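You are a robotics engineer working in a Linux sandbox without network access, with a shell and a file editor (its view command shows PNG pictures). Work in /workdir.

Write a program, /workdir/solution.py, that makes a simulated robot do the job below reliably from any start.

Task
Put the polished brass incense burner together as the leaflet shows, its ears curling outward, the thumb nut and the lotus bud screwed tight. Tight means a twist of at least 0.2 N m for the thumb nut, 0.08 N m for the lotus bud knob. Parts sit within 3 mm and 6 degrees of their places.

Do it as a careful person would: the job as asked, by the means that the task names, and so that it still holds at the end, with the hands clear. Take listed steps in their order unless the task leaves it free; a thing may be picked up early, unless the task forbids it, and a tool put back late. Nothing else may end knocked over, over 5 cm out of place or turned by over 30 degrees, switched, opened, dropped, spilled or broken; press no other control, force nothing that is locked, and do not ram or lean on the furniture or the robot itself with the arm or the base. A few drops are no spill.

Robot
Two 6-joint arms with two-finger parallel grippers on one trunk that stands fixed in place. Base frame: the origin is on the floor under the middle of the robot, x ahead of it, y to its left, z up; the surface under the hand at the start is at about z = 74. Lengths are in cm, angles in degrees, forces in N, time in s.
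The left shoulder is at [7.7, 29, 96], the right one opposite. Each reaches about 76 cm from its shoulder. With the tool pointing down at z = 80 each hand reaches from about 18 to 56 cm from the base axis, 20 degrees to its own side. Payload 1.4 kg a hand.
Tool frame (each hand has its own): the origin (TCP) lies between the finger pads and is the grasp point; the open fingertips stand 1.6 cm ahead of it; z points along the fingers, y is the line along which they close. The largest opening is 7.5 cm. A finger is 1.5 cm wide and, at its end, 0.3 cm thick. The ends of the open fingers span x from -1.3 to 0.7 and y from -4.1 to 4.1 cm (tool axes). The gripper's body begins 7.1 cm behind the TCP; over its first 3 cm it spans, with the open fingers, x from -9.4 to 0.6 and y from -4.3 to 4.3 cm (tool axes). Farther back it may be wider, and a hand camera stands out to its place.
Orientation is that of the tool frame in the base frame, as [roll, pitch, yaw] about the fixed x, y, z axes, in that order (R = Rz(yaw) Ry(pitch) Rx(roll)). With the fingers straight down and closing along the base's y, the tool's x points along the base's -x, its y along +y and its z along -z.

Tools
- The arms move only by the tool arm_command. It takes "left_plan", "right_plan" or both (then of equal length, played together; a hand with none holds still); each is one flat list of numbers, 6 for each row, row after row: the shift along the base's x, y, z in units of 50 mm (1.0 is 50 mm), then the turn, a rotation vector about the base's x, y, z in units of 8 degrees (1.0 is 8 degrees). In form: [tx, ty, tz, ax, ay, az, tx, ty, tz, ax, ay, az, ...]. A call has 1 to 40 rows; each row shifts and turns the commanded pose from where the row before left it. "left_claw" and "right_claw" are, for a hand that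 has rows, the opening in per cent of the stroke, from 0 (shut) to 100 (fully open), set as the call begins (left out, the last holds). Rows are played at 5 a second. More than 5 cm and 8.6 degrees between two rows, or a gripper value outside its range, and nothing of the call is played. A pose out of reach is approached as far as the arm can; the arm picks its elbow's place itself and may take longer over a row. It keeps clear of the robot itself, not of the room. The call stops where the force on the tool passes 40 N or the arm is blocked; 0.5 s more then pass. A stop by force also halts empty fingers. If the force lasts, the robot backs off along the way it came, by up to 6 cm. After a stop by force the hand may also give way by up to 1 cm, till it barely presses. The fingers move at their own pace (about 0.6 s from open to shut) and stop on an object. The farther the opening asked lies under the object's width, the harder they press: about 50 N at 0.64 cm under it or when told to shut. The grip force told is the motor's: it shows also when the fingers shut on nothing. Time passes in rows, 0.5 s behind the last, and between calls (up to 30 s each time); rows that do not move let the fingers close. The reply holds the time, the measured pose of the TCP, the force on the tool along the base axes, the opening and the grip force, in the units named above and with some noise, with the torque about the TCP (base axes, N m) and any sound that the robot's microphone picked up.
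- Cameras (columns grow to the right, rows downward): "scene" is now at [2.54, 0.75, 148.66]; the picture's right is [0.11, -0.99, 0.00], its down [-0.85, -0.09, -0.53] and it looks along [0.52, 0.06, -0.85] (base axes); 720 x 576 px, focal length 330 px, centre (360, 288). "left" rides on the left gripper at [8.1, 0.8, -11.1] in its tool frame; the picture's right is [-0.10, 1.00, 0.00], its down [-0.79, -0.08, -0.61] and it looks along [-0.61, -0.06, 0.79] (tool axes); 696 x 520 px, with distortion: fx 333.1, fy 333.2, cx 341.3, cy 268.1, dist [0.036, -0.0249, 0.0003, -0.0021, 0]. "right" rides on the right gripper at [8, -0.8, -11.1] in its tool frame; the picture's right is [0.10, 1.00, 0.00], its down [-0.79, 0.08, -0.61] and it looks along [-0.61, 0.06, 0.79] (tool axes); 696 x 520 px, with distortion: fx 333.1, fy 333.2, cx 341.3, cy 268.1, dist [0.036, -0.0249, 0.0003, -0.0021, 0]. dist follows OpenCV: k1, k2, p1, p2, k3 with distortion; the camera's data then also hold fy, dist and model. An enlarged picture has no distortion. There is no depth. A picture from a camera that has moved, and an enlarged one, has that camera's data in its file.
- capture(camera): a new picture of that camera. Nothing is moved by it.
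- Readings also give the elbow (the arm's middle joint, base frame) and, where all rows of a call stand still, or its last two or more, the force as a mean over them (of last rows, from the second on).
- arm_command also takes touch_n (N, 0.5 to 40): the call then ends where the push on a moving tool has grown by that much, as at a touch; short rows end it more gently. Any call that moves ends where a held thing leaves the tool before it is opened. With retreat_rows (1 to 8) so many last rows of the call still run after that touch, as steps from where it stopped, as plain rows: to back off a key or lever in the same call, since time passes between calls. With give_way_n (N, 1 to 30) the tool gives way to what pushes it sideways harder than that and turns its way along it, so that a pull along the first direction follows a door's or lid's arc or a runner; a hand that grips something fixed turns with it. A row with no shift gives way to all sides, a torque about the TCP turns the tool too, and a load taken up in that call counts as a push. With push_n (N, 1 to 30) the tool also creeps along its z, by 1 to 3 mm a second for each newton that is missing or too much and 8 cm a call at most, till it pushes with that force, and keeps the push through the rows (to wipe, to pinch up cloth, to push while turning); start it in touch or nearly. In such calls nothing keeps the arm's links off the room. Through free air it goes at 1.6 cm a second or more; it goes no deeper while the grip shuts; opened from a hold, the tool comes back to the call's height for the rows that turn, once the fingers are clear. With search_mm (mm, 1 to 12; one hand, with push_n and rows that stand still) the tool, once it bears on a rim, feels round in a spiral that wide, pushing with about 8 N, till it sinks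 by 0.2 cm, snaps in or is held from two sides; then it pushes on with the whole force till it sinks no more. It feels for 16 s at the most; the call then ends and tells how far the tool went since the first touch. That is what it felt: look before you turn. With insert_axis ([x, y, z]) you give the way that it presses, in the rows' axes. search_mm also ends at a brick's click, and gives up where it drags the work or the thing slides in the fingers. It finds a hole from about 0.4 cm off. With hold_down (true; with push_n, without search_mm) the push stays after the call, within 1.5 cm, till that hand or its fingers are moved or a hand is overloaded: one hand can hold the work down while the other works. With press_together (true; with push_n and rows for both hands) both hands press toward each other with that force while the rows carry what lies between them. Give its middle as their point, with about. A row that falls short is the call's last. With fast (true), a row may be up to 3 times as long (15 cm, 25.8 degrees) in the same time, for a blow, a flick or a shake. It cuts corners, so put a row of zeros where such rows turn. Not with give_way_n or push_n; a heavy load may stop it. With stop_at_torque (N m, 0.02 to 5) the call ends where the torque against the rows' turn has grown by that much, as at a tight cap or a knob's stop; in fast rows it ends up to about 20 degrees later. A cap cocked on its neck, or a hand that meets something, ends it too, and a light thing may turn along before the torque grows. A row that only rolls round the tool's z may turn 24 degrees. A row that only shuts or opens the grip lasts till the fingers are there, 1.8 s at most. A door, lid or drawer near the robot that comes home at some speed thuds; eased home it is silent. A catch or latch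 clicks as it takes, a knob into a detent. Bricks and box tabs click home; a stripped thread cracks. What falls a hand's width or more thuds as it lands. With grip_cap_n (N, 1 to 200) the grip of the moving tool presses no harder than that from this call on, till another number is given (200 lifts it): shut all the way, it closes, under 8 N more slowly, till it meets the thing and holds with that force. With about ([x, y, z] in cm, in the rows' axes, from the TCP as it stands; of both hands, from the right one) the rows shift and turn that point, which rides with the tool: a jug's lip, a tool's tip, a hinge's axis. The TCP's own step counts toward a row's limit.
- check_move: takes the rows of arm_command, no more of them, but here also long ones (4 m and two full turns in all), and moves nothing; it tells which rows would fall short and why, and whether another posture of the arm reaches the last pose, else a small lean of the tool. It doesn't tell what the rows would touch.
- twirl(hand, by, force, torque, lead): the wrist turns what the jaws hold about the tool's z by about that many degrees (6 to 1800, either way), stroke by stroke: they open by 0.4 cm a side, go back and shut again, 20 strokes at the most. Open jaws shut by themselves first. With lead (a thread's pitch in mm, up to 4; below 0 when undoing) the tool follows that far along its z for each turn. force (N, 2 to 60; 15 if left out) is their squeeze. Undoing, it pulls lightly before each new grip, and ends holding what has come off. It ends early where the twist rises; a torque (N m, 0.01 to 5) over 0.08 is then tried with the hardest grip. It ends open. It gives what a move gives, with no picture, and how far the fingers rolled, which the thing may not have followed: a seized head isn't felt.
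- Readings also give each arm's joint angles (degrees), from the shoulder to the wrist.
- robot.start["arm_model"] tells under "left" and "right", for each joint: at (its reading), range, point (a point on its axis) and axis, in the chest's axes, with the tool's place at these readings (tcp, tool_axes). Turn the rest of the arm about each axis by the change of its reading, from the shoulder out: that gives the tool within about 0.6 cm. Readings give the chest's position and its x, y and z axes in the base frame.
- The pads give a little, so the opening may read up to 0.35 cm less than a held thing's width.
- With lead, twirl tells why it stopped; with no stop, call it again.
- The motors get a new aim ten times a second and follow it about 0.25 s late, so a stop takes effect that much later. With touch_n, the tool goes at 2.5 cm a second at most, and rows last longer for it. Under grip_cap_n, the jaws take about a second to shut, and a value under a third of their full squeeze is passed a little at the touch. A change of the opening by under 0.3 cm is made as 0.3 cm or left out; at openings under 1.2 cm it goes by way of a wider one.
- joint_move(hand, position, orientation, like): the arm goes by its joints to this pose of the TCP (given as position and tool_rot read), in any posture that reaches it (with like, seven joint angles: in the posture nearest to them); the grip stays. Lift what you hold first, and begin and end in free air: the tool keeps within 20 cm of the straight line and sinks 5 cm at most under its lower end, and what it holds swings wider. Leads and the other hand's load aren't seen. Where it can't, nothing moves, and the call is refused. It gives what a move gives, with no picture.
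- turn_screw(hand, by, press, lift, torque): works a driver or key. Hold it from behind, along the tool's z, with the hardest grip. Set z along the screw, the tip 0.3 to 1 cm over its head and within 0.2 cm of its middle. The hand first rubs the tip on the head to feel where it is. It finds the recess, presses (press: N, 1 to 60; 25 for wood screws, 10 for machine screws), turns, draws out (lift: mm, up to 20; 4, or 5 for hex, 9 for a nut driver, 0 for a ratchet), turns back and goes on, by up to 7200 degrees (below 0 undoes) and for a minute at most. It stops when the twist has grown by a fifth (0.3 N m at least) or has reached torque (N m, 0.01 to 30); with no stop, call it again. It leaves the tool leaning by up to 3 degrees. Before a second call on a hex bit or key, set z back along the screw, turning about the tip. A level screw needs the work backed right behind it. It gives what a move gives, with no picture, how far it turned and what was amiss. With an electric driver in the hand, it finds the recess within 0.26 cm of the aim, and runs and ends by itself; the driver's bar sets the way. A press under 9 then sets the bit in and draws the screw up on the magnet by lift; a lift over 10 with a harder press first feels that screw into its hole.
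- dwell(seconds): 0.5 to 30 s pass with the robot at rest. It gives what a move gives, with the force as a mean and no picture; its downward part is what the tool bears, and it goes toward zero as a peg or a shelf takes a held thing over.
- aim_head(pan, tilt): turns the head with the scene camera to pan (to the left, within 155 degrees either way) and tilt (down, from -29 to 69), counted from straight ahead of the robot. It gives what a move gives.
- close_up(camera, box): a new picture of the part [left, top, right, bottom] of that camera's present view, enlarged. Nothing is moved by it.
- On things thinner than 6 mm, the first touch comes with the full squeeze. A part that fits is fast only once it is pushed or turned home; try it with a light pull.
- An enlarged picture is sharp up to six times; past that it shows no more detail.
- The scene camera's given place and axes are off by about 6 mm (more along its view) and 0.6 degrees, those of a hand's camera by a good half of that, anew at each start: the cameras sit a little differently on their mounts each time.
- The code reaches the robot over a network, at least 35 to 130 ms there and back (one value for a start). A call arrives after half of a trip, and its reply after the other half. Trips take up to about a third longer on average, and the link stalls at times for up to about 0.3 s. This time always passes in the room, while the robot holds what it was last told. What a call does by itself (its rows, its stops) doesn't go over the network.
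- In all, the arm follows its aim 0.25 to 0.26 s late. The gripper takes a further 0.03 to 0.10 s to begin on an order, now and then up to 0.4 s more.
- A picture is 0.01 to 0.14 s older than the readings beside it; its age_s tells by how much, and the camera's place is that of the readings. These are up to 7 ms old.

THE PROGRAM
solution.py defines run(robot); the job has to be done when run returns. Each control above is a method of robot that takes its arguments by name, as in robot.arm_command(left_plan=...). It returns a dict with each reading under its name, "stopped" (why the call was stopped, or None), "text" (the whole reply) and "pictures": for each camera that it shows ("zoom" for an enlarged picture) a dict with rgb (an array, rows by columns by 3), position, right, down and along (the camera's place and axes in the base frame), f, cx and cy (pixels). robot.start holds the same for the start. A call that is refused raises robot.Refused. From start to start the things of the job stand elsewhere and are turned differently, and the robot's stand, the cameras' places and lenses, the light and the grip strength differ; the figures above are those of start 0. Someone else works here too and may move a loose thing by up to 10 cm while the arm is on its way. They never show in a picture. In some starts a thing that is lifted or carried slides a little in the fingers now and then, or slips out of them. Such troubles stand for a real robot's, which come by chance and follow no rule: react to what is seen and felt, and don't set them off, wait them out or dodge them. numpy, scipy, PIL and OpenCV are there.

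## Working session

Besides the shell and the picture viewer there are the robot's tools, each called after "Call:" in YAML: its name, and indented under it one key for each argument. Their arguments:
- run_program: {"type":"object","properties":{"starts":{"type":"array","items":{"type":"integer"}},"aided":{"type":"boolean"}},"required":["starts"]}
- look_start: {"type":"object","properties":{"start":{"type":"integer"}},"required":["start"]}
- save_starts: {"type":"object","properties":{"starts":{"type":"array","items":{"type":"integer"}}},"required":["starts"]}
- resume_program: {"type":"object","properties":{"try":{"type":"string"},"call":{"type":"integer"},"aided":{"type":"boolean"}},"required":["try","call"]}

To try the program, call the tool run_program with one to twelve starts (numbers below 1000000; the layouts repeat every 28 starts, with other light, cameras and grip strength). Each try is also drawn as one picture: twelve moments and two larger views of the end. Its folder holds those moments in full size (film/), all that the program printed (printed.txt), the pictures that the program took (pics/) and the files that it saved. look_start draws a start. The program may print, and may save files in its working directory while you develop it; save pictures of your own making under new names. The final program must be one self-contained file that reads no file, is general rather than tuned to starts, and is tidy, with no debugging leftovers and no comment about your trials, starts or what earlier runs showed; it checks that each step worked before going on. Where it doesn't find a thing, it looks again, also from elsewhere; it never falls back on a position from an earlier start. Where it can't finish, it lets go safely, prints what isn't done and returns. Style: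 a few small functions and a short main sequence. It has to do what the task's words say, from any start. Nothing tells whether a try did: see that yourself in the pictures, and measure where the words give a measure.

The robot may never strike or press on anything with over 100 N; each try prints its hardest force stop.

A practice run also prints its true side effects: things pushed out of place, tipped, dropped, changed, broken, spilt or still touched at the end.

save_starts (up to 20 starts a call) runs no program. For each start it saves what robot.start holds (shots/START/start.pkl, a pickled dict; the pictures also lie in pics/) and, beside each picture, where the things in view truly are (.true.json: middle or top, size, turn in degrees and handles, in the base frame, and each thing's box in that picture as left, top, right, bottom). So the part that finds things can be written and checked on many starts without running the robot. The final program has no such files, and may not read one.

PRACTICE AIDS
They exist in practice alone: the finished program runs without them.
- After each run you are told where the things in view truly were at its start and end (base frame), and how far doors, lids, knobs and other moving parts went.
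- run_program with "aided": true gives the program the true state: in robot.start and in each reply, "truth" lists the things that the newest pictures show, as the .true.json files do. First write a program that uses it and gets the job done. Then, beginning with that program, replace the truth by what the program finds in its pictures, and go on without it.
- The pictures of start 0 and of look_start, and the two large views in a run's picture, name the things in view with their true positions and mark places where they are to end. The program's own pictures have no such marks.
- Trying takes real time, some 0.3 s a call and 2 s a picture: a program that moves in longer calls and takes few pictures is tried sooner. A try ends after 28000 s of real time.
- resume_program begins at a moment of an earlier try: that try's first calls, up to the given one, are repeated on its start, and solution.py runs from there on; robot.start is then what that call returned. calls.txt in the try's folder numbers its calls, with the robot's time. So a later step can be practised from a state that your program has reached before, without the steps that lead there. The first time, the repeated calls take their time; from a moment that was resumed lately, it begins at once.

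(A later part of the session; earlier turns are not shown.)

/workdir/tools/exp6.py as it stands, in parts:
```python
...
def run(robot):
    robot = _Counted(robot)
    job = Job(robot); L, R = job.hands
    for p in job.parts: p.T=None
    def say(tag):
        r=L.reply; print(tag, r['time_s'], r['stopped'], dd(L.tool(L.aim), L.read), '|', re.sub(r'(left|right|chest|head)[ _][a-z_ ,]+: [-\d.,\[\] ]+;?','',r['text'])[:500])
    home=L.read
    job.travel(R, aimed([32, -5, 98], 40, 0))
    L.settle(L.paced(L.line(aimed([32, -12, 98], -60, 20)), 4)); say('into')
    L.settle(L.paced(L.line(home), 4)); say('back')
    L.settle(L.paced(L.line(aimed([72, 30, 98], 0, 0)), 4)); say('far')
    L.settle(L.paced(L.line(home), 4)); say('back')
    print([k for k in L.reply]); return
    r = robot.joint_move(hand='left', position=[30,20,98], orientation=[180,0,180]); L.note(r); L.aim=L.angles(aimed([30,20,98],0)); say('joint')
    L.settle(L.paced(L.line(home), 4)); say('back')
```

```bash
cd /workdir; md5sum solution.py v/solution_final_v15.py; wc -l solution.py; ls runs | tail -5; cat tools/summ.sh; cat tools/lg.sh
```

```text
2fb7ace34de9890785811f6b5a433027  solution.py
2fb7ace34de9890785811f6b5a433027  v/solution_final_v15.py
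1684 solution.py
059_start110
059_start117
059_start118
059_start122
059_start124
# summ.sh RUN : short digest of each start's log
for d in /workdir/runs/$1_start*; do echo "== $d $(tail -1 $d/printed.txt)"; grep -E 'CHECKPOINT|TROUBLE' $d/log.txt | sed -E 's/^\[([0-9]+) [0-9]+s\] CHECKPOINT ([a-z_]+).*/\2@\1/; s/^\[([0-9]+) [0-9]+s\] TROUBLE (.{0,60}).*/<<\1 \2>>/' | tr '\n' ' '; echo; done
# lg.sh RUN FROMCALL TOCALL [WIDTH] : a filtered piece of a log, 60 lines at most
grep -v -E "^ +\. |REPLY None \[\('stops so far', [0-9]+\)\]" /workdir/runs/$1/log.txt | awk -v a=$2 -v b=$3 '{n=substr($1,2)+0} n>=a && n<=b' | sed -E 's/ [0-9]+s\]/]/; s/ +/ /g; s/; the commanded pose.*//' | cut -c1-${4:-170} | head -60
```

Call:
run_program:
  starts: [98,99,101,102,104,106,107,108,109,111,112,113]

```text
start 98: the program ran to its end; ended at 1675 s after 547 calls; force stops 0; side effects: none; picture: runs/060_start98/film.png
truly, at the start (base frame, cm): brass plinth middle [51.9, -3.6, 79.0], turned -92.0 degrees; burner stem middle [40.5, 25.7, 76.8], turned 73.0 degrees; burner bowl middle [54.1, 23.9, 78.1], turned -94.0 degrees; burner ear middle [57.2, -20.1, 78.3], turned 90.0 degrees; burner ear middle [57.2, -29.9, 78.3], turned -90.0 degrees; pierced burner lid middle [40.0, -23.1, 77.5], turned -69.0 degrees; thumb nut middle [53.5, -22.2, 76.3], turned 66.0 degrees; lotus bud knob middle [50.6, -27.7, 76.1], turned -172.0 degrees; long red lacquer board middle [50.4, 22.0, 74.4], turned -85.0 degrees; square red lacquer board middle [51.0, -25.0, 75.3], turned -90.0 degrees
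truly, at the end (base frame, cm): brass plinth middle [27.7, -9.0, 79.0], turned -63.0 degrees; burner stem middle [27.7, -9.0, 78.2], turned -62.0 degrees; burner bowl middle [27.7, -9.0, 83.5], turned -63.0 degrees; burner ear middle [24.0, -1.7, 86.6], turned 117.0 degrees; burner ear middle [31.4, -16.3, 86.6], turned -63.0 degrees; pierced burner lid middle [27.8, -9.0, 88.9], turned -116.0 degrees; thumb nut middle [27.7, -9.0, 84.1], turned 156.0 degrees; lotus bud knob middle [27.8, -9.0, 92.9], turned 41.0 degrees; square red lacquer board middle [51.1, -25.0, 75.3], turned -90.0 degrees; long red lacquer board middle [50.5, 22.0, 74.4], turned -85.0 degrees
The incense burner is put together.

start 99: the program ran to its end; ended at 1600 s after 544 calls; force stops 0; side effects: none; picture: runs/060_start99/film.png
truly, at the start (base frame, cm): brass plinth middle [52.3, 21.4, 79.0], turned -79.0 degrees; burner stem middle [39.5, 44.9, 76.8], turned -84.0 degrees; burner bowl middle [54.4, 42.9, 78.1], turned -86.0 degrees; burner ear middle [57.2, -0.1, 78.3], turned 90.0 degrees; burner ear middle [57.2, -9.9, 78.3], turned -90.0 degrees; pierced burner lid middle [47.9, 0.6, 77.6], turned 12.0 degrees; thumb nut middle [50.5, -12.5, 76.3], turned -90.0 degrees; lotus bud knob middle [43.1, -9.9, 76.1], turned 157.0 degrees; long red lacquer board middle [50.4, 42.6, 74.4], turned -86.0 degrees; square red lacquer board middle [51.0, -5.0, 75.3], turned -90.0 degrees
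truly, at the end (base frame, cm): brass plinth middle [27.1, -7.8, 79.0], turned -65.0 degrees; burner stem middle [27.1, -7.7, 78.2], turned 115.0 degrees; burner bowl middle [27.1, -7.7, 83.5], turned -66.0 degrees; burner ear middle [23.8, -0.3, 86.6], turned 114.0 degrees; burner ear middle [30.4, -15.2, 86.6], turned -66.0 degrees; pierced burner lid middle [27.0, -7.8, 88.9], turned -140.0 degrees; thumb nut middle [27.1, -7.8, 84.1], turned 100.0 degrees; lotus bud knob middle [27.0, -7.8, 92.9], turned -28.0 degrees; long red lacquer board middle [50.4, 42.6, 74.4], turned -86.0 degrees
The incense burner is put together.

start 101: the program ran to its end; ended at 1577 s after 510 calls; force stops 0; side effects: none; picture: runs/060_start101/film.png
truly, at the start (base frame, cm): brass plinth middle [53.7, 11.0, 79.0], turned -77.0 degrees; burner stem middle [35.3, 33.8, 76.0], turned -125.0 degrees; burner bowl middle [56.7, 37.1, 78.1], turned 10.0 degrees; burner ear middle [57.2, -10.1, 78.3], turned 90.0 degrees; burner ear middle [57.2, -19.9, 78.3], turned -90.0 degrees; pierced burner lid middle [44.4, -10.7, 77.6], turned -7.0 degrees; thumb nut middle [53.0, -19.2, 76.3], turned 78.0 degrees; lotus bud knob middle [44.2, -22.5, 76.8], turned -90.0 degrees; long red lacquer board middle [52.0, 32.5, 74.4], turned -90.0 degrees; square red lacquer board middle [51.0, -15.0, 75.3], turned -90.0 degrees; incense burner leaflet middle [77.4, 13.8, 87.3], turned -90.0 degrees
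truly, at the end (base frame, cm): brass plinth middle [27.9, -6.7, 79.0], turned -65.0 degrees; burner stem middle [27.9, -6.7, 78.2], turned 113.0 degrees; burner bowl middle [28.0, -6.7, 83.5], turned -65.0 degrees; burner ear middle [24.4, 0.7, 86.6], turned 115.0 degrees; burner ear middle [31.5, -14.0, 86.6], turned -65.0 degrees; pierced burner lid middle [27.9, -6.7, 88.9], turned -65.0 degrees; thumb nut middle [27.9, -6.7, 84.1], turned -179.0 degrees; lotus bud knob middle [27.9, -6.7, 92.9], turned 2.0 degrees; long red lacquer board middle [52.0, 32.5, 74.4], turned -90.0 degrees; square red lacquer board middle [51.0, -15.0, 75.3], turned -90.0 degrees
Trying again: the left arm was stopped in row 19 (left hand): the arm was blocked; the commanded pose is now the measured one.
The incense burner is put together.

start 102: the program ran to its end; ended at 1417 s after 497 calls; force stops 0; side effects: none; picture: runs/060_start102/film.png
truly, at the start (base frame, cm): brass plinth middle [52.1, 3.4, 79.0], turned -95.0 degrees; burner stem middle [42.3, 24.4, 76.8], turned -59.0 degrees; burner bowl middle [55.2, 28.4, 78.1], turned -87.0 degrees; burner ear middle [58.4, -15.0, 78.3], turned 91.0 degrees; burner ear middle [58.5, -24.8, 78.3], turned -89.0 degrees; pierced burner lid middle [48.2, -16.0, 77.6], turned -89.0 degrees; thumb nut middle [51.8, -24.5, 76.3], turned 160.0 degrees; lotus bud knob middle [45.6, -27.5, 76.8], turned -89.0 degrees; long red lacquer board middle [51.2, 28.1, 74.4], turned -87.0 degrees; square red lacquer board middle [52.3, -20.0, 75.3], turned -89.0 degrees
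truly, at the end (base frame, cm): brass plinth middle [28.3, -7.8, 79.0], turned -64.0 degrees; burner stem middle [28.3, -7.7, 78.2], turned -65.0 degrees; burner bowl middle [28.2, -7.7, 83.5], turned -64.0 degrees; burner ear middle [24.6, -0.4, 86.6], turned 116.0 degrees; burner ear middle [31.8, -15.1, 86.6], turned -64.0 degrees; pierced burner lid middle [28.3, -7.7, 88.9], turned 132.0 degrees; thumb nut middle [28.3, -7.8, 84.1], turned 170.0 degrees; lotus bud knob middle [28.3, -7.7, 92.9], turned -18.0 degrees; long red lacquer board middle [51.2, 28.1, 74.4], turned -87.0 degrees; square red lacquer board middle [52.4, -20.1, 75.3], turned -90.0 degrees
Trying again: the left arm was stopped in row 25 (left hand): the arm was blocked; the commanded pose is now the measured one.
The incense burner is put together.

start 104: the program ran to its end; ended at 1436 s after 492 calls; force stops 0; side effects: none; picture: runs/060_start104/film.png
truly, at the start (base frame, cm): brass plinth middle [50.8, 11.5, 79.0], turned -83.0 degrees; burner stem middle [34.9, 36.5, 76.0], turned 121.0 degrees; burner bowl middle [56.0, 37.5, 78.1], turned -90.0 degrees; burner ear middle [57.8, -4.8, 78.3], turned 88.0 degrees; burner ear middle [57.4, -14.6, 78.3], turned -92.0 degrees; pierced burner lid middle [47.5, -5.2, 77.6], turned -92.0 degrees; thumb nut middle [48.9, -15.9, 76.3], turned -144.0 degrees; lotus bud knob middle [43.0, -17.9, 76.1], turned 10.0 degrees; long red lacquer board middle [52.0, 37.5, 74.4], turned -90.0 degrees
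truly, at the end (base frame, cm): brass plinth middle [29.1, -7.9, 79.0], turned -64.0 degrees; burner stem middle [29.1, -7.9, 78.2], turned 115.0 degrees; burner bowl middle [29.2, -7.9, 83.5], turned 116.0 degrees; burner ear middle [25.6, -0.6, 86.6], turned 116.0 degrees; burner ear middle [32.8, -15.2, 86.6], turned -64.0 degrees; pierced burner lid middle [29.3, -7.9, 88.9], turned 179.0 degrees; thumb nut middle [29.1, -7.9, 84.1], turned 58.0 degrees; lotus bud knob middle [29.3, -7.9, 92.9], turned -3.0 degrees; long red lacquer board middle [52.0, 37.5, 74.4], turned -90.0 degrees
The incense burner is put together.

start 106: the program ran to its end; ended at 1615 s after 551 calls; force stops 0; side effects: none; picture: runs/060_start106/film.png
truly, at the start (base frame, cm): brass plinth middle [53.0, 10.6, 79.0], turned -98.0 degrees; burner stem middle [40.0, 35.9, 76.8], turned 54.0 degrees; burner bowl middle [53.7, 35.8, 78.1], turned 98.0 degrees; burner ear middle [57.2, -10.1, 78.3], turned 90.0 degrees; burner ear middle [57.2, -19.9, 78.3], turned -90.0 degrees; pierced burner lid middle [47.0, -11.0, 77.6], turned -90.0 degrees; thumb nut middle [50.5, -22.5, 76.3], turned -90.0 degrees; lotus bud knob middle [45.8, -20.5, 76.1], turned -64.0 degrees; long red lacquer board middle [50.5, 32.8, 74.4], turned -74.0 degrees; square red lacquer board middle [51.0, -15.0, 75.3], turned -90.0 degrees
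truly, at the end (base frame, cm): brass plinth middle [28.7, -8.5, 79.0], turned -65.0 degrees; burner stem middle [28.7, -8.6, 78.2], turned -66.0 degrees; burner bowl middle [28.8, -8.6, 83.5], turned 115.0 degrees; burner ear middle [25.3, -1.1, 86.6], turned 115.0 degrees; burner ear middle [32.2, -16.0, 86.6], turned -65.0 degrees; pierced burner lid middle [28.8, -8.6, 88.9], turned 146.0 degrees; thumb nut middle [28.7, -8.5, 84.1], turned 8.0 degrees; lotus bud knob middle [28.8, -8.6, 92.9], turned -4.0 degrees; long red lacquer board middle [50.5, 32.8, 74.4], turned -74.0 degrees; square red lacquer board middle [51.1, -15.0, 75.3], turned -90.0 degrees
Trying again: the plinth is not where it was.
Trying again: the left arm was stopped in row 33 (left hand): the arm was blocked; the commanded pose is now the measured one.
Trying again: the thumb nut is not where it was.
The incense burner is put together.

start 107: the program ran to its end; ended at 1307 s after 457 calls; force stops 0; side effects: none; picture: runs/060_start107/film.png
truly, at the start (base frame, cm): brass plinth middle [51.8, 15.8, 79.0], turned -79.0 degrees; burner stem middle [38.8, 36.8, 76.5], turned -86.0 degrees; burner bowl middle [56.3, 37.7, 78.1], turned -96.0 degrees; burner ear middle [57.2, -5.1, 78.3], turned 90.0 degrees; burner ear middle [57.2, -14.9, 78.3], turned -90.0 degrees; pierced burner lid middle [48.4, -9.6, 77.6], turned -4.0 degrees; thumb nut middle [50.5, -17.5, 76.3], turned -90.0 degrees; lotus bud knob middle [44.2, -17.5, 76.8], turned -90.0 degrees; long red lacquer board middle [52.3, 38.2, 74.4], turned -96.0 degrees; square red lacquer board middle [51.0, -10.0, 75.3], turned -90.0 degrees
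truly, at the end (base frame, cm): brass plinth middle [27.7, -8.2, 79.0], turned -63.0 degrees; burner stem middle [27.7, -8.2, 78.2], turned -64.0 degrees; burner bowl middle [27.7, -8.2, 83.5], turned 116.0 degrees; burner ear middle [24.2, -0.8, 86.6], turned 116.0 degrees; burner ear middle [31.3, -15.6, 86.6], turned -64.0 degrees; pierced burner lid middle [27.8, -8.2, 88.9], turned -79.0 degrees; thumb nut middle [27.7, -8.2, 84.1], turned -97.0 degrees; lotus bud knob middle [27.8, -8.2, 92.9], turned -21.0 degrees; long red lacquer board middle [52.3, 38.2, 74.4], turned -96.0 degrees
The incense burner is put together.

start 108: the program ran to its end; ended at 2125 s after 758 calls; force stops 0; side effects: none; picture: runs/060_start108/film.png
truly, at the start (base frame, cm): brass plinth middle [51.8, 8.4, 79.0], turned -75.0 degrees; burner stem middle [39.2, 37.2, 76.8], turned -174.0 degrees; burner bowl middle [52.4, 39.8, 78.1], turned -3.0 degrees; burner ear middle [57.2, -10.1, 78.3], turned 90.0 degrees; burner ear middle [57.2, -19.9, 78.3], turned -90.0 degrees; pierced burner lid middle [45.5, -12.3, 77.6], turned 34.0 degrees; thumb nut middle [46.3, -22.9, 76.3], turned 74.0 degrees; lotus bud knob middle [39.5, -22.4, 75.4], turned 160.0 degrees; long red lacquer board middle [50.3, 31.8, 74.4], turned -87.0 degrees; square red lacquer board middle [51.0, -15.0, 75.3], turned -90.0 degrees; incense burner leaflet middle [77.6, 17.1, 87.3], turned -91.0 degrees
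truly, at the end (base frame, cm): brass plinth middle [27.6, -7.9, 79.0], turned -63.0 degrees; burner stem middle [27.7, -7.8, 78.2], turned 117.0 degrees; burner bowl middle [27.7, -7.8, 83.5], turned -64.0 degrees; burner ear middle [24.1, -0.5, 86.6], turned 116.0 degrees; burner ear middle [31.3, -15.1, 86.6], turned -64.0 degrees; pierced burner lid middle [27.7, -7.9, 88.9], turned -48.0 degrees; thumb nut middle [27.6, -7.9, 84.1], turned 77.0 degrees; lotus bud knob middle [27.7, -7.9, 92.9], turned 86.0 degrees; long red lacquer board middle [50.3, 31.8, 74.4], turned -87.0 degrees; square red lacquer board middle [51.1, -15.0, 75.3], turned -90.0 degrees
Trying again: the plinth doesn't get to where the hands reach over it.
Trying again: the plinth doesn't get to where the hands reach over it.
Trying again: the plinth is not where it was.
The incense burner is put together.

start 109: the program ran to its end; ended at 2167 s after 694 calls; force stops 0; side effects: none; picture: runs/060_start109/film.png
truly, at the start (base frame, cm): brass plinth middle [51.3, 1.3, 79.0], turned -97.0 degrees; burner stem middle [45.0, 20.9, 76.8], turned 90.0 degrees; burner bowl middle [57.6, 29.6, 78.1], turned 178.0 degrees; burner ear middle [57.2, -20.1, 78.3], turned 90.0 degrees; burner ear middle [57.2, -29.9, 78.3], turned -90.0 degrees; pierced burner lid middle [43.9, -21.1, 77.6], turned 83.0 degrees; thumb nut middle [53.7, -27.3, 76.3], turned -47.0 degrees; lotus bud knob middle [48.6, -32.1, 76.1], turned 177.0 degrees; long red lacquer board middle [51.0, 23.3, 74.4], turned -93.0 degrees; square red lacquer board middle [51.0, -25.0, 75.3], turned -90.0 degrees
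truly, at the end (base frame, cm): brass plinth middle [28.1, -7.8, 79.0], turned -60.0 degrees; burner stem middle [28.1, -7.8, 78.2], turned 121.0 degrees; burner bowl middle [28.1, -7.9, 83.5], turned 120.0 degrees; burner ear middle [24.1, -0.8, 86.6], turned 120.0 degrees; burner ear middle [32.1, -15.0, 86.6], turned -60.0 degrees; pierced burner lid middle [28.1, -7.9, 88.9], turned -1.0 degrees; thumb nut middle [28.1, -7.8, 84.1], turned 109.0 degrees; lotus bud knob middle [28.1, -7.9, 92.9], turned -91.0 degrees; square red lacquer board middle [49.7, -26.5, 75.3], turned -101.0 degrees; long red lacquer board middle [51.0, 23.3, 74.4], turned -93.0 degrees
Trying again: the first ear jams in its holder.
Trying again: the right arm was stopped in row 7 (right hand): the held thing left the tool; the commanded pose is now the measured one.
Trying again: the right arm was stopped in row 8 (right hand): the held thing left the tool; the commanded pose is now the measured one.
Trying again: the right arm was stopped in row 8 (right hand): the held thing left the tool; the commanded pose is now the measured one.
Trying again: the right arm was stopped in row 9 (right hand): the held thing left the tool; the commanded pose is now the measured one.
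The incense burner is put together.

start 111: the program ran to its end; ended at 1470 s after 497 calls; force stops 0; side effects: none; picture: runs/060_start111/film.png
truly, at the start (base frame, cm): brass plinth middle [50.7, 9.5, 79.0], turned -85.0 degrees; burner stem middle [39.3, 39.2, 76.8], turned 53.0 degrees; burner bowl middle [54.0, 40.2, 78.1], turned -107.0 degrees; burner ear middle [58.8, -10.8, 78.3], turned 90.0 degrees; burner ear middle [58.8, -20.6, 78.3], turned -90.0 degrees; pierced burner lid middle [42.9, -11.1, 77.6], turned -128.0 degrees; thumb nut middle [52.9, -20.6, 76.3], turned 37.0 degrees; lotus bud knob middle [45.3, -21.8, 76.1], turned -43.0 degrees; long red lacquer board middle [48.0, 34.2, 74.4], turned -95.0 degrees; square red lacquer board middle [52.6, -15.6, 75.3], turned -90.0 degrees
truly, at the end (base frame, cm): brass plinth middle [27.5, -8.3, 79.0], turned -66.0 degrees; burner stem middle [27.4, -8.3, 78.2], turned -66.0 degrees; burner bowl middle [27.5, -8.4, 83.5], turned 114.0 degrees; burner ear middle [24.2, -0.9, 86.6], turned 114.0 degrees; burner ear middle [30.9, -15.8, 86.6], turned -66.0 degrees; pierced burner lid middle [27.7, -8.4, 88.9], turned 160.0 degrees; thumb nut middle [27.5, -8.3, 84.1], turned -108.0 degrees; lotus bud knob middle [27.7, -8.4, 92.9], turned 72.0 degrees; long red lacquer board middle [48.0, 34.2, 74.4], turned -95.0 degrees
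The incense burner is put together.

start 112: the program ran to its end; ended at 1540 s after 519 calls; force stops 0; side effects: none; picture: runs/060_start112/film.png
truly, at the start (base frame, cm): brass plinth middle [52.0, 9.6, 79.0], turned -109.0 degrees; burner stem middle [35.3, 36.2, 76.4], turned -44.0 degrees; burner bowl middle [54.5, 43.6, 78.1], turned -156.0 degrees; burner ear middle [57.2, -10.1, 78.3], turned 90.0 degrees; burner ear middle [57.2, -19.9, 78.3], turned -90.0 degrees; pierced burner lid middle [42.3, -10.9, 77.6], turned -60.0 degrees; thumb nut middle [50.5, -22.5, 76.3], turned -90.0 degrees; lotus bud knob middle [59.1, -32.1, 75.4], turned 91.0 degrees; long red lacquer board middle [49.3, 33.6, 74.4], turned -86.0 degrees; square red lacquer board middle [51.0, -15.0, 75.3], turned -90.0 degrees
truly, at the end (base frame, cm): brass plinth middle [29.1, -9.7, 79.0], turned -62.0 degrees; burner stem middle [29.1, -9.7, 78.2], turned -66.0 degrees; burner bowl middle [29.1, -9.7, 83.5], turned 117.0 degrees; burner ear middle [25.3, -2.5, 86.6], turned 117.0 degrees; burner ear middle [32.8, -17.0, 86.6], turned -63.0 degrees; pierced burner lid middle [29.2, -9.7, 88.9], turned -146.0 degrees; thumb nut middle [29.1, -9.7, 84.1], turned 65.0 degrees; lotus bud knob middle [29.2, -9.7, 92.9], turned 153.0 degrees; long red lacquer board middle [49.3, 33.6, 74.4], turned -86.0 degrees
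Trying again: the left arm was stopped in row 6 (left hand): the held thing left the tool; the commanded pose is now the measured one.
Trying again: the right arm was stopped in row 8 (right hand): the held thing left the tool; the commanded pose is now the measured one.
The incense burner is put together.

start 113: the program ran to its end; ended at 1549 s after 533 calls; force stops 0; side effects: none; picture: runs/060_start113/film.png
truly, at the start (base frame, cm): brass plinth middle [53.5, 15.9, 79.0], turned -62.0 degrees; burner stem middle [37.9, 34.5, 76.8], turned 35.0 degrees; burner bowl middle [53.7, 47.5, 78.1], turned 81.0 degrees; burner ear middle [57.2, -5.1, 78.3], turned 90.0 degrees; burner ear middle [57.2, -14.9, 78.3], turned -90.0 degrees; pierced burner lid middle [45.1, -4.5, 77.6], turned 76.0 degrees; thumb nut middle [50.5, -17.5, 76.3], turned -90.0 degrees; lotus bud knob middle [42.0, -13.9, 76.1], turned -122.0 degrees; square red lacquer board middle [51.0, -10.0, 75.3], turned -90.0 degrees; long red lacquer board middle [49.2, 38.0, 74.4], turned -93.0 degrees
truly, at the end (base frame, cm): brass plinth middle [29.3, -7.6, 79.0], turned -64.0 degrees; burner stem middle [29.3, -7.6, 78.2], turned -63.0 degrees; burner bowl middle [29.3, -7.6, 83.5], turned -65.0 degrees; burner ear middle [25.8, -0.2, 86.6], turned 115.0 degrees; burner ear middle [32.8, -15.0, 86.6], turned -65.0 degrees; pierced burner lid middle [29.3, -7.6, 88.9], turned -14.0 degrees; thumb nut middle [29.3, -7.6, 84.1], turned -2.0 degrees; lotus bud knob middle [29.3, -7.6, 92.9], turned -51.0 degrees; long red lacquer board middle [49.2, 38.0, 74.4], turned -93.0 degrees
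Trying again: the left arm was stopped in row 28 (left hand): the held thing left the tool; the commanded pose is now the measured one.
Trying again: the thumb nut is not where it was.
The incense burner is put together.
```

View /workdir/runs/060_start109/film.png

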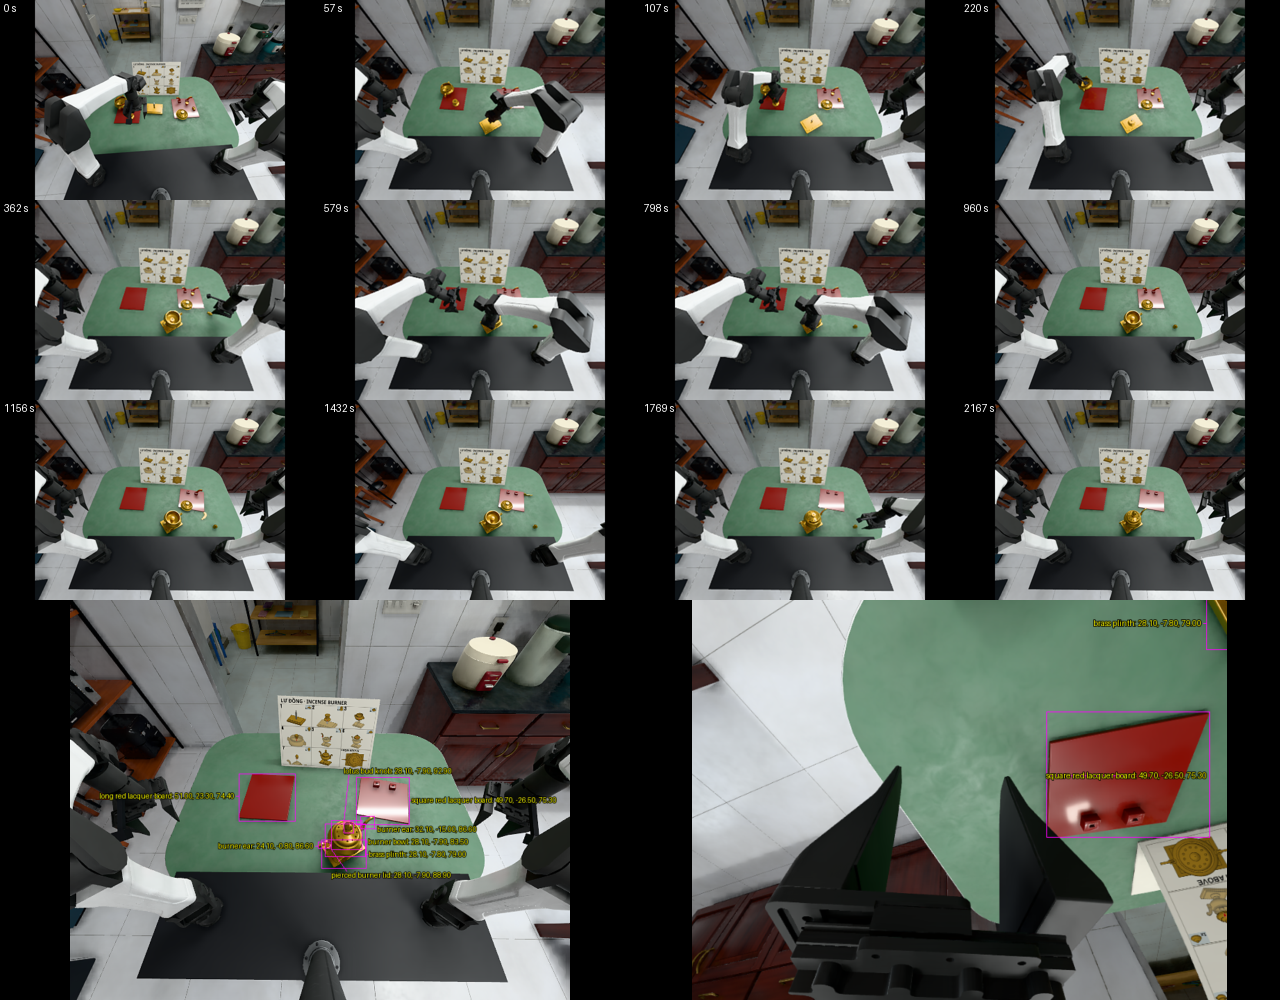

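```bash
cd /workdir; ls runs/060_start109 runs/060_start109/film | head -40; ls runs/060_start109/pics | wc -l; head -5 runs/060_start109/calls.txt | cut -c1-300
```

```text
runs/060_start109:
calls.txt
film
film.png
pics
printed.txt
solution.py

runs/060_start109/film:
00_0s.png
01_57s.png
02_107s.png
03_220s.png
04_362s.png
05_579s.png
06_798s.png
07_960s.png
08_1156s.png
09_1432s.png
10_1769s.png
11_2167s.png
314
1 6.1 s arm_command
2 7.3 s aim_head
3 7.4 s capture
4 7.6 s close_up
5 7.7 s close_up
```

```bash
cd /workdir; cat runs/060_start109/printed.txt | cut -c1-200; sed -n 1,2000p runs/060_start109/calls.txt | awk '$2>930 && $2<1250' | awk '{printf "%s:%s:%s ", $1,$2,$4} END {print ""}' | sed 's/arm_command/A/g; s/capture/c/g; s/close_up/z/g; s/aim_head/h/g; s/joint_move/J/g'; ls runs/060_start109/pics | grep png | sed -n 60,140p | tr '\n' ' '
```

```text
Trying again: the first ear jams in its holder.
Trying again: the right arm was stopped in row 7 (right hand): the held thing left the tool; the commanded pose is now the measured one.
Trying again: the right arm was stopped in row 8 (right hand): the held thing left the tool; the commanded pose is now the measured one.
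Trying again: the right arm was stopped in row 8 (right hand): the held thing left the tool; the commanded pose is now the measured one.
Trying again: the right arm was stopped in row 9 (right hand): the held thing left the tool; the commanded pose is now the measured one.
The incense burner is put together.
304:934.2:A 305:937.9:A 306:941.3:A 307:943.1:A 308:947.2:A 309:949.0:A 310:952.9:A 311:958.8:A 312:959.9:h 313:960.0:c 314:960.2:z 315:960.3:z 316:960.5:z 317:960.6:z 318:979.4:A 319:986.5:A 320:986.6:z 321:1001.6:A 322:1005.7:A 323:1005.8:z 324:1022.5:A 325:1024.3:A 326:1028.2:A 327:1032.2:A 328:1034.1:A 329:1038.4:A 330:1046.4:A 331:1051.2:A 332:1055.5:A 333:1059.0:A 334:1060.8:A 335:1064.9:A 336:1065.0:z 337:1067.6:A 338:1072.4:A 339:1072.5:z 340:1077.1:A 341:1077.2:z 342:1079.2:A 343:1082.6:A 344:1086.7:A 345:1088.5:A 346:1091.0:A 347:1092.8:A 348:1096.5:A 349:1101.2:A 350:1106.6:A 351:1107.7:h 352:1107.8:c 353:1107.9:z 354:1108.1:z 355:1108.2:z 356:1108.3:z 357:1118.5:A 358:1120.3:A 359:1125.7:A 360:1125.8:z 361:1131.0:A 362:1131.2:z 363:1133.1:A 364:1136.7:A 365:1140.8:A 366:1142.6:A 367:1145.1:A 368:1146.9:A 369:1150.6:A 370:1155.2:A 371:1156.4:h 372:1156.5:c 373:1156.7:z 374:1156.8:z 375:1157.0:z 376:1157.1:z 377:1164.5:A 378:1169.1:A 379:1169.2:z 380:1174.5:A 381:1174.7:z 382:1176.6:A 383:1180.1:A 384:1184.2:A 385:1186.0:A 386:1190.3:A 387:1198.3:A 388:1200.3:A 389:1206.1:A 390:1206.2:z 391:1210.8:A 392:1210.9:z 393:1214.6:A 394:1216.5:A 395:1219.9:A 396:1221.7:A 397:1225.8:A 398:1231.9:A 399:1237.6:A 400:1244.4:A 401:1246.3:A 402:1246.4:z 403:1246.5:z 
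225_zoom.png 229_zoom.png 230_zoom.png 283_zoom.png 284_zoom.png 338_zoom.png 339_zoom.png 344_zoom.png 346_zoom.png 364_scene.png 365_zoom.png 366_zoom.png 367_zoom.png 368_zoom.png 371_zoom.png 374_zoom.png 388_zoom.png 391_zoom.png 394_zoom.png 405_scene.png 406_zoom.png 407_zoom.png 408_zoom.png 409_zoom.png 413_zoom.png 415_zoom.png 425_scene.png 426_zoom.png 427_zoom.png 428_zoom.png 429_zoom.png 432_zoom.png 434_zoom.png 443_zoom.png 445_zoom.png 456_zoom.png 457_zoom.png 459_zoom.png 460_zoom.png 468_zoom.png 469_zoom.png 473_zoom.png 474_zoom.png 478_zoom.png 480_zoom.png 494_scene.png 495_zoom.png 496_zoom.png 497_zoom.png 498_zoom.png 501_zoom.png 516_scene.png 517_zoom.png 518_zoom.png 519_zoom.png 520_zoom.png 524_zoom.png 540_zoom.png 544_zoom.png 546_zoom.png 556_zoom.png 558_zoom.png 570_zoom.png 571_zoom.png 573_zoom.png 574_zoom.png 581_zoom.png 582_zoom.png 586_zoom.png 587_zoom.png 592_zoom.png 594_zoom.png 601_zoom.png 602_zoom.png 604_zoom.png 605_zoom.png 609_zoom.png 610_zoom.png 614_zoom.png 615_zoom.png 620_zoom.png 
```

```bash
cd /workdir; wc -l src/*.py; grep -n "^def \|^class \|^    def " src/f_job.py src/g_run.py
```

```text
   59 src/a_geo.py
  228 src/b_vis.py
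  169 src/c_parts.py
   93 src/c_z_find.py
  266 src/d_arm.py
  101 src/d_b_sight.py
  203 src/e_plan.py
  555 src/f_job.py
   46 src/g_run.py
   55 src/x_dbg.py
 1775 total
src/f_job.py:10:def levelled(T, height):
src/f_job.py:14:def drawn(T, x):
src/f_job.py:18:class Job:
src/f_job.py:19:    def __init__(self, robot):
src/f_job.py:26:    def other(self, hand):
src/f_job.py:29:    def around(self, *but):
src/f_job.py:32:    def obstacles(self, but, *points):
src/f_job.py:35:    def on_burner(self, T):
src/f_job.py:38:    def final(self, part):
src/f_job.py:42:    def seats(self, part):
src/f_job.py:53:    def giving(self):
src/f_job.py:57:    def plan(self, part, free, regrips=3):
src/f_job.py:71:    def travel(self, hand, goal):
src/f_job.py:88:    def park(self, hand, elsewhere=False):
src/f_job.py:95:    def lookout(self, hand, lean=45):
src/f_job.py:101:    def watch(self, hand, lean=45):
src/f_job.py:110:    def find_burner(self, view, mask):
src/f_job.py:124:    def survey(self, elsewhere=False):
src/f_job.py:143:    def search(self, part, anyway=False):
src/f_job.py:162:    def look(self, hand, part, radius):
src/f_job.py:176:    def observe(self, hand, part, radius):
src/f_job.py:204:    def hover(self, part, regrips):
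src/f_job.py:223:    def pick(self, part, regrips=3):
src/f_job.py:247:    def draw_out(self, hand):
src/f_job.py:264:    def lift(self, hand, height):
src/f_job.py:269:    def release(self, hand):
src/f_job.py:278:    def sink(self, hand, seat, depth):
src/f_job.py:289:    def hand_over(self, giver):
src/f_job.py:302:    def put_down(self, hand, goal):
src/f_job.py:314:    def let_go(self, hand):
src/f_job.py:328:    def take_up(self, part, regrips):
src/f_job.py:338:    def fetch(self, part):
src/f_job.py:348:    def stand_up(self, part):
src/f_job.py:354:    def recover(self, part, thorough):
src/f_job.py:367:    def prepare(self, part):
src/f_job.py:375:    def plinth_miss(self):
src/f_job.py:381:    def drag(self, hand, goal):
src/f_job.py:389:    def bring_plinth(self):
src/f_job.py:402:    def align(self, hand, seat):
src/f_job.py:415:    def feel_in(self, hand, seat):
src/f_job.py:435:    def sweep(self, hand, part, seat):
src/f_job.py:451:    def stroke(self, hand, part, aim, height, degrees, twist):
src/f_job.py:464:    def swing_back(self, hand, part, aim, height, degrees):
src/f_job.py:469:    def screw(self, plan, part, seat, aim):
src/f_job.py:493:    def confirm(self, hand, part, seat):
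src/f_job.py:502:    def approach(self, hand, part, seat):
src/f_job.py:507:    def insert(self, hand, part, seat):
src/f_job.py:522:    def install(self, part):
src/f_job.py:534:    def resume(self, part):
src/f_job.py:547:    def add(self, part):
src/g_run.py:8:def persist(job, step, part, attempts=12):
src/g_run.py:25:def build(job, *parts):
src/g_run.py:29:def clear_hands(job):
src/g_run.py:38:def run(robot):
```

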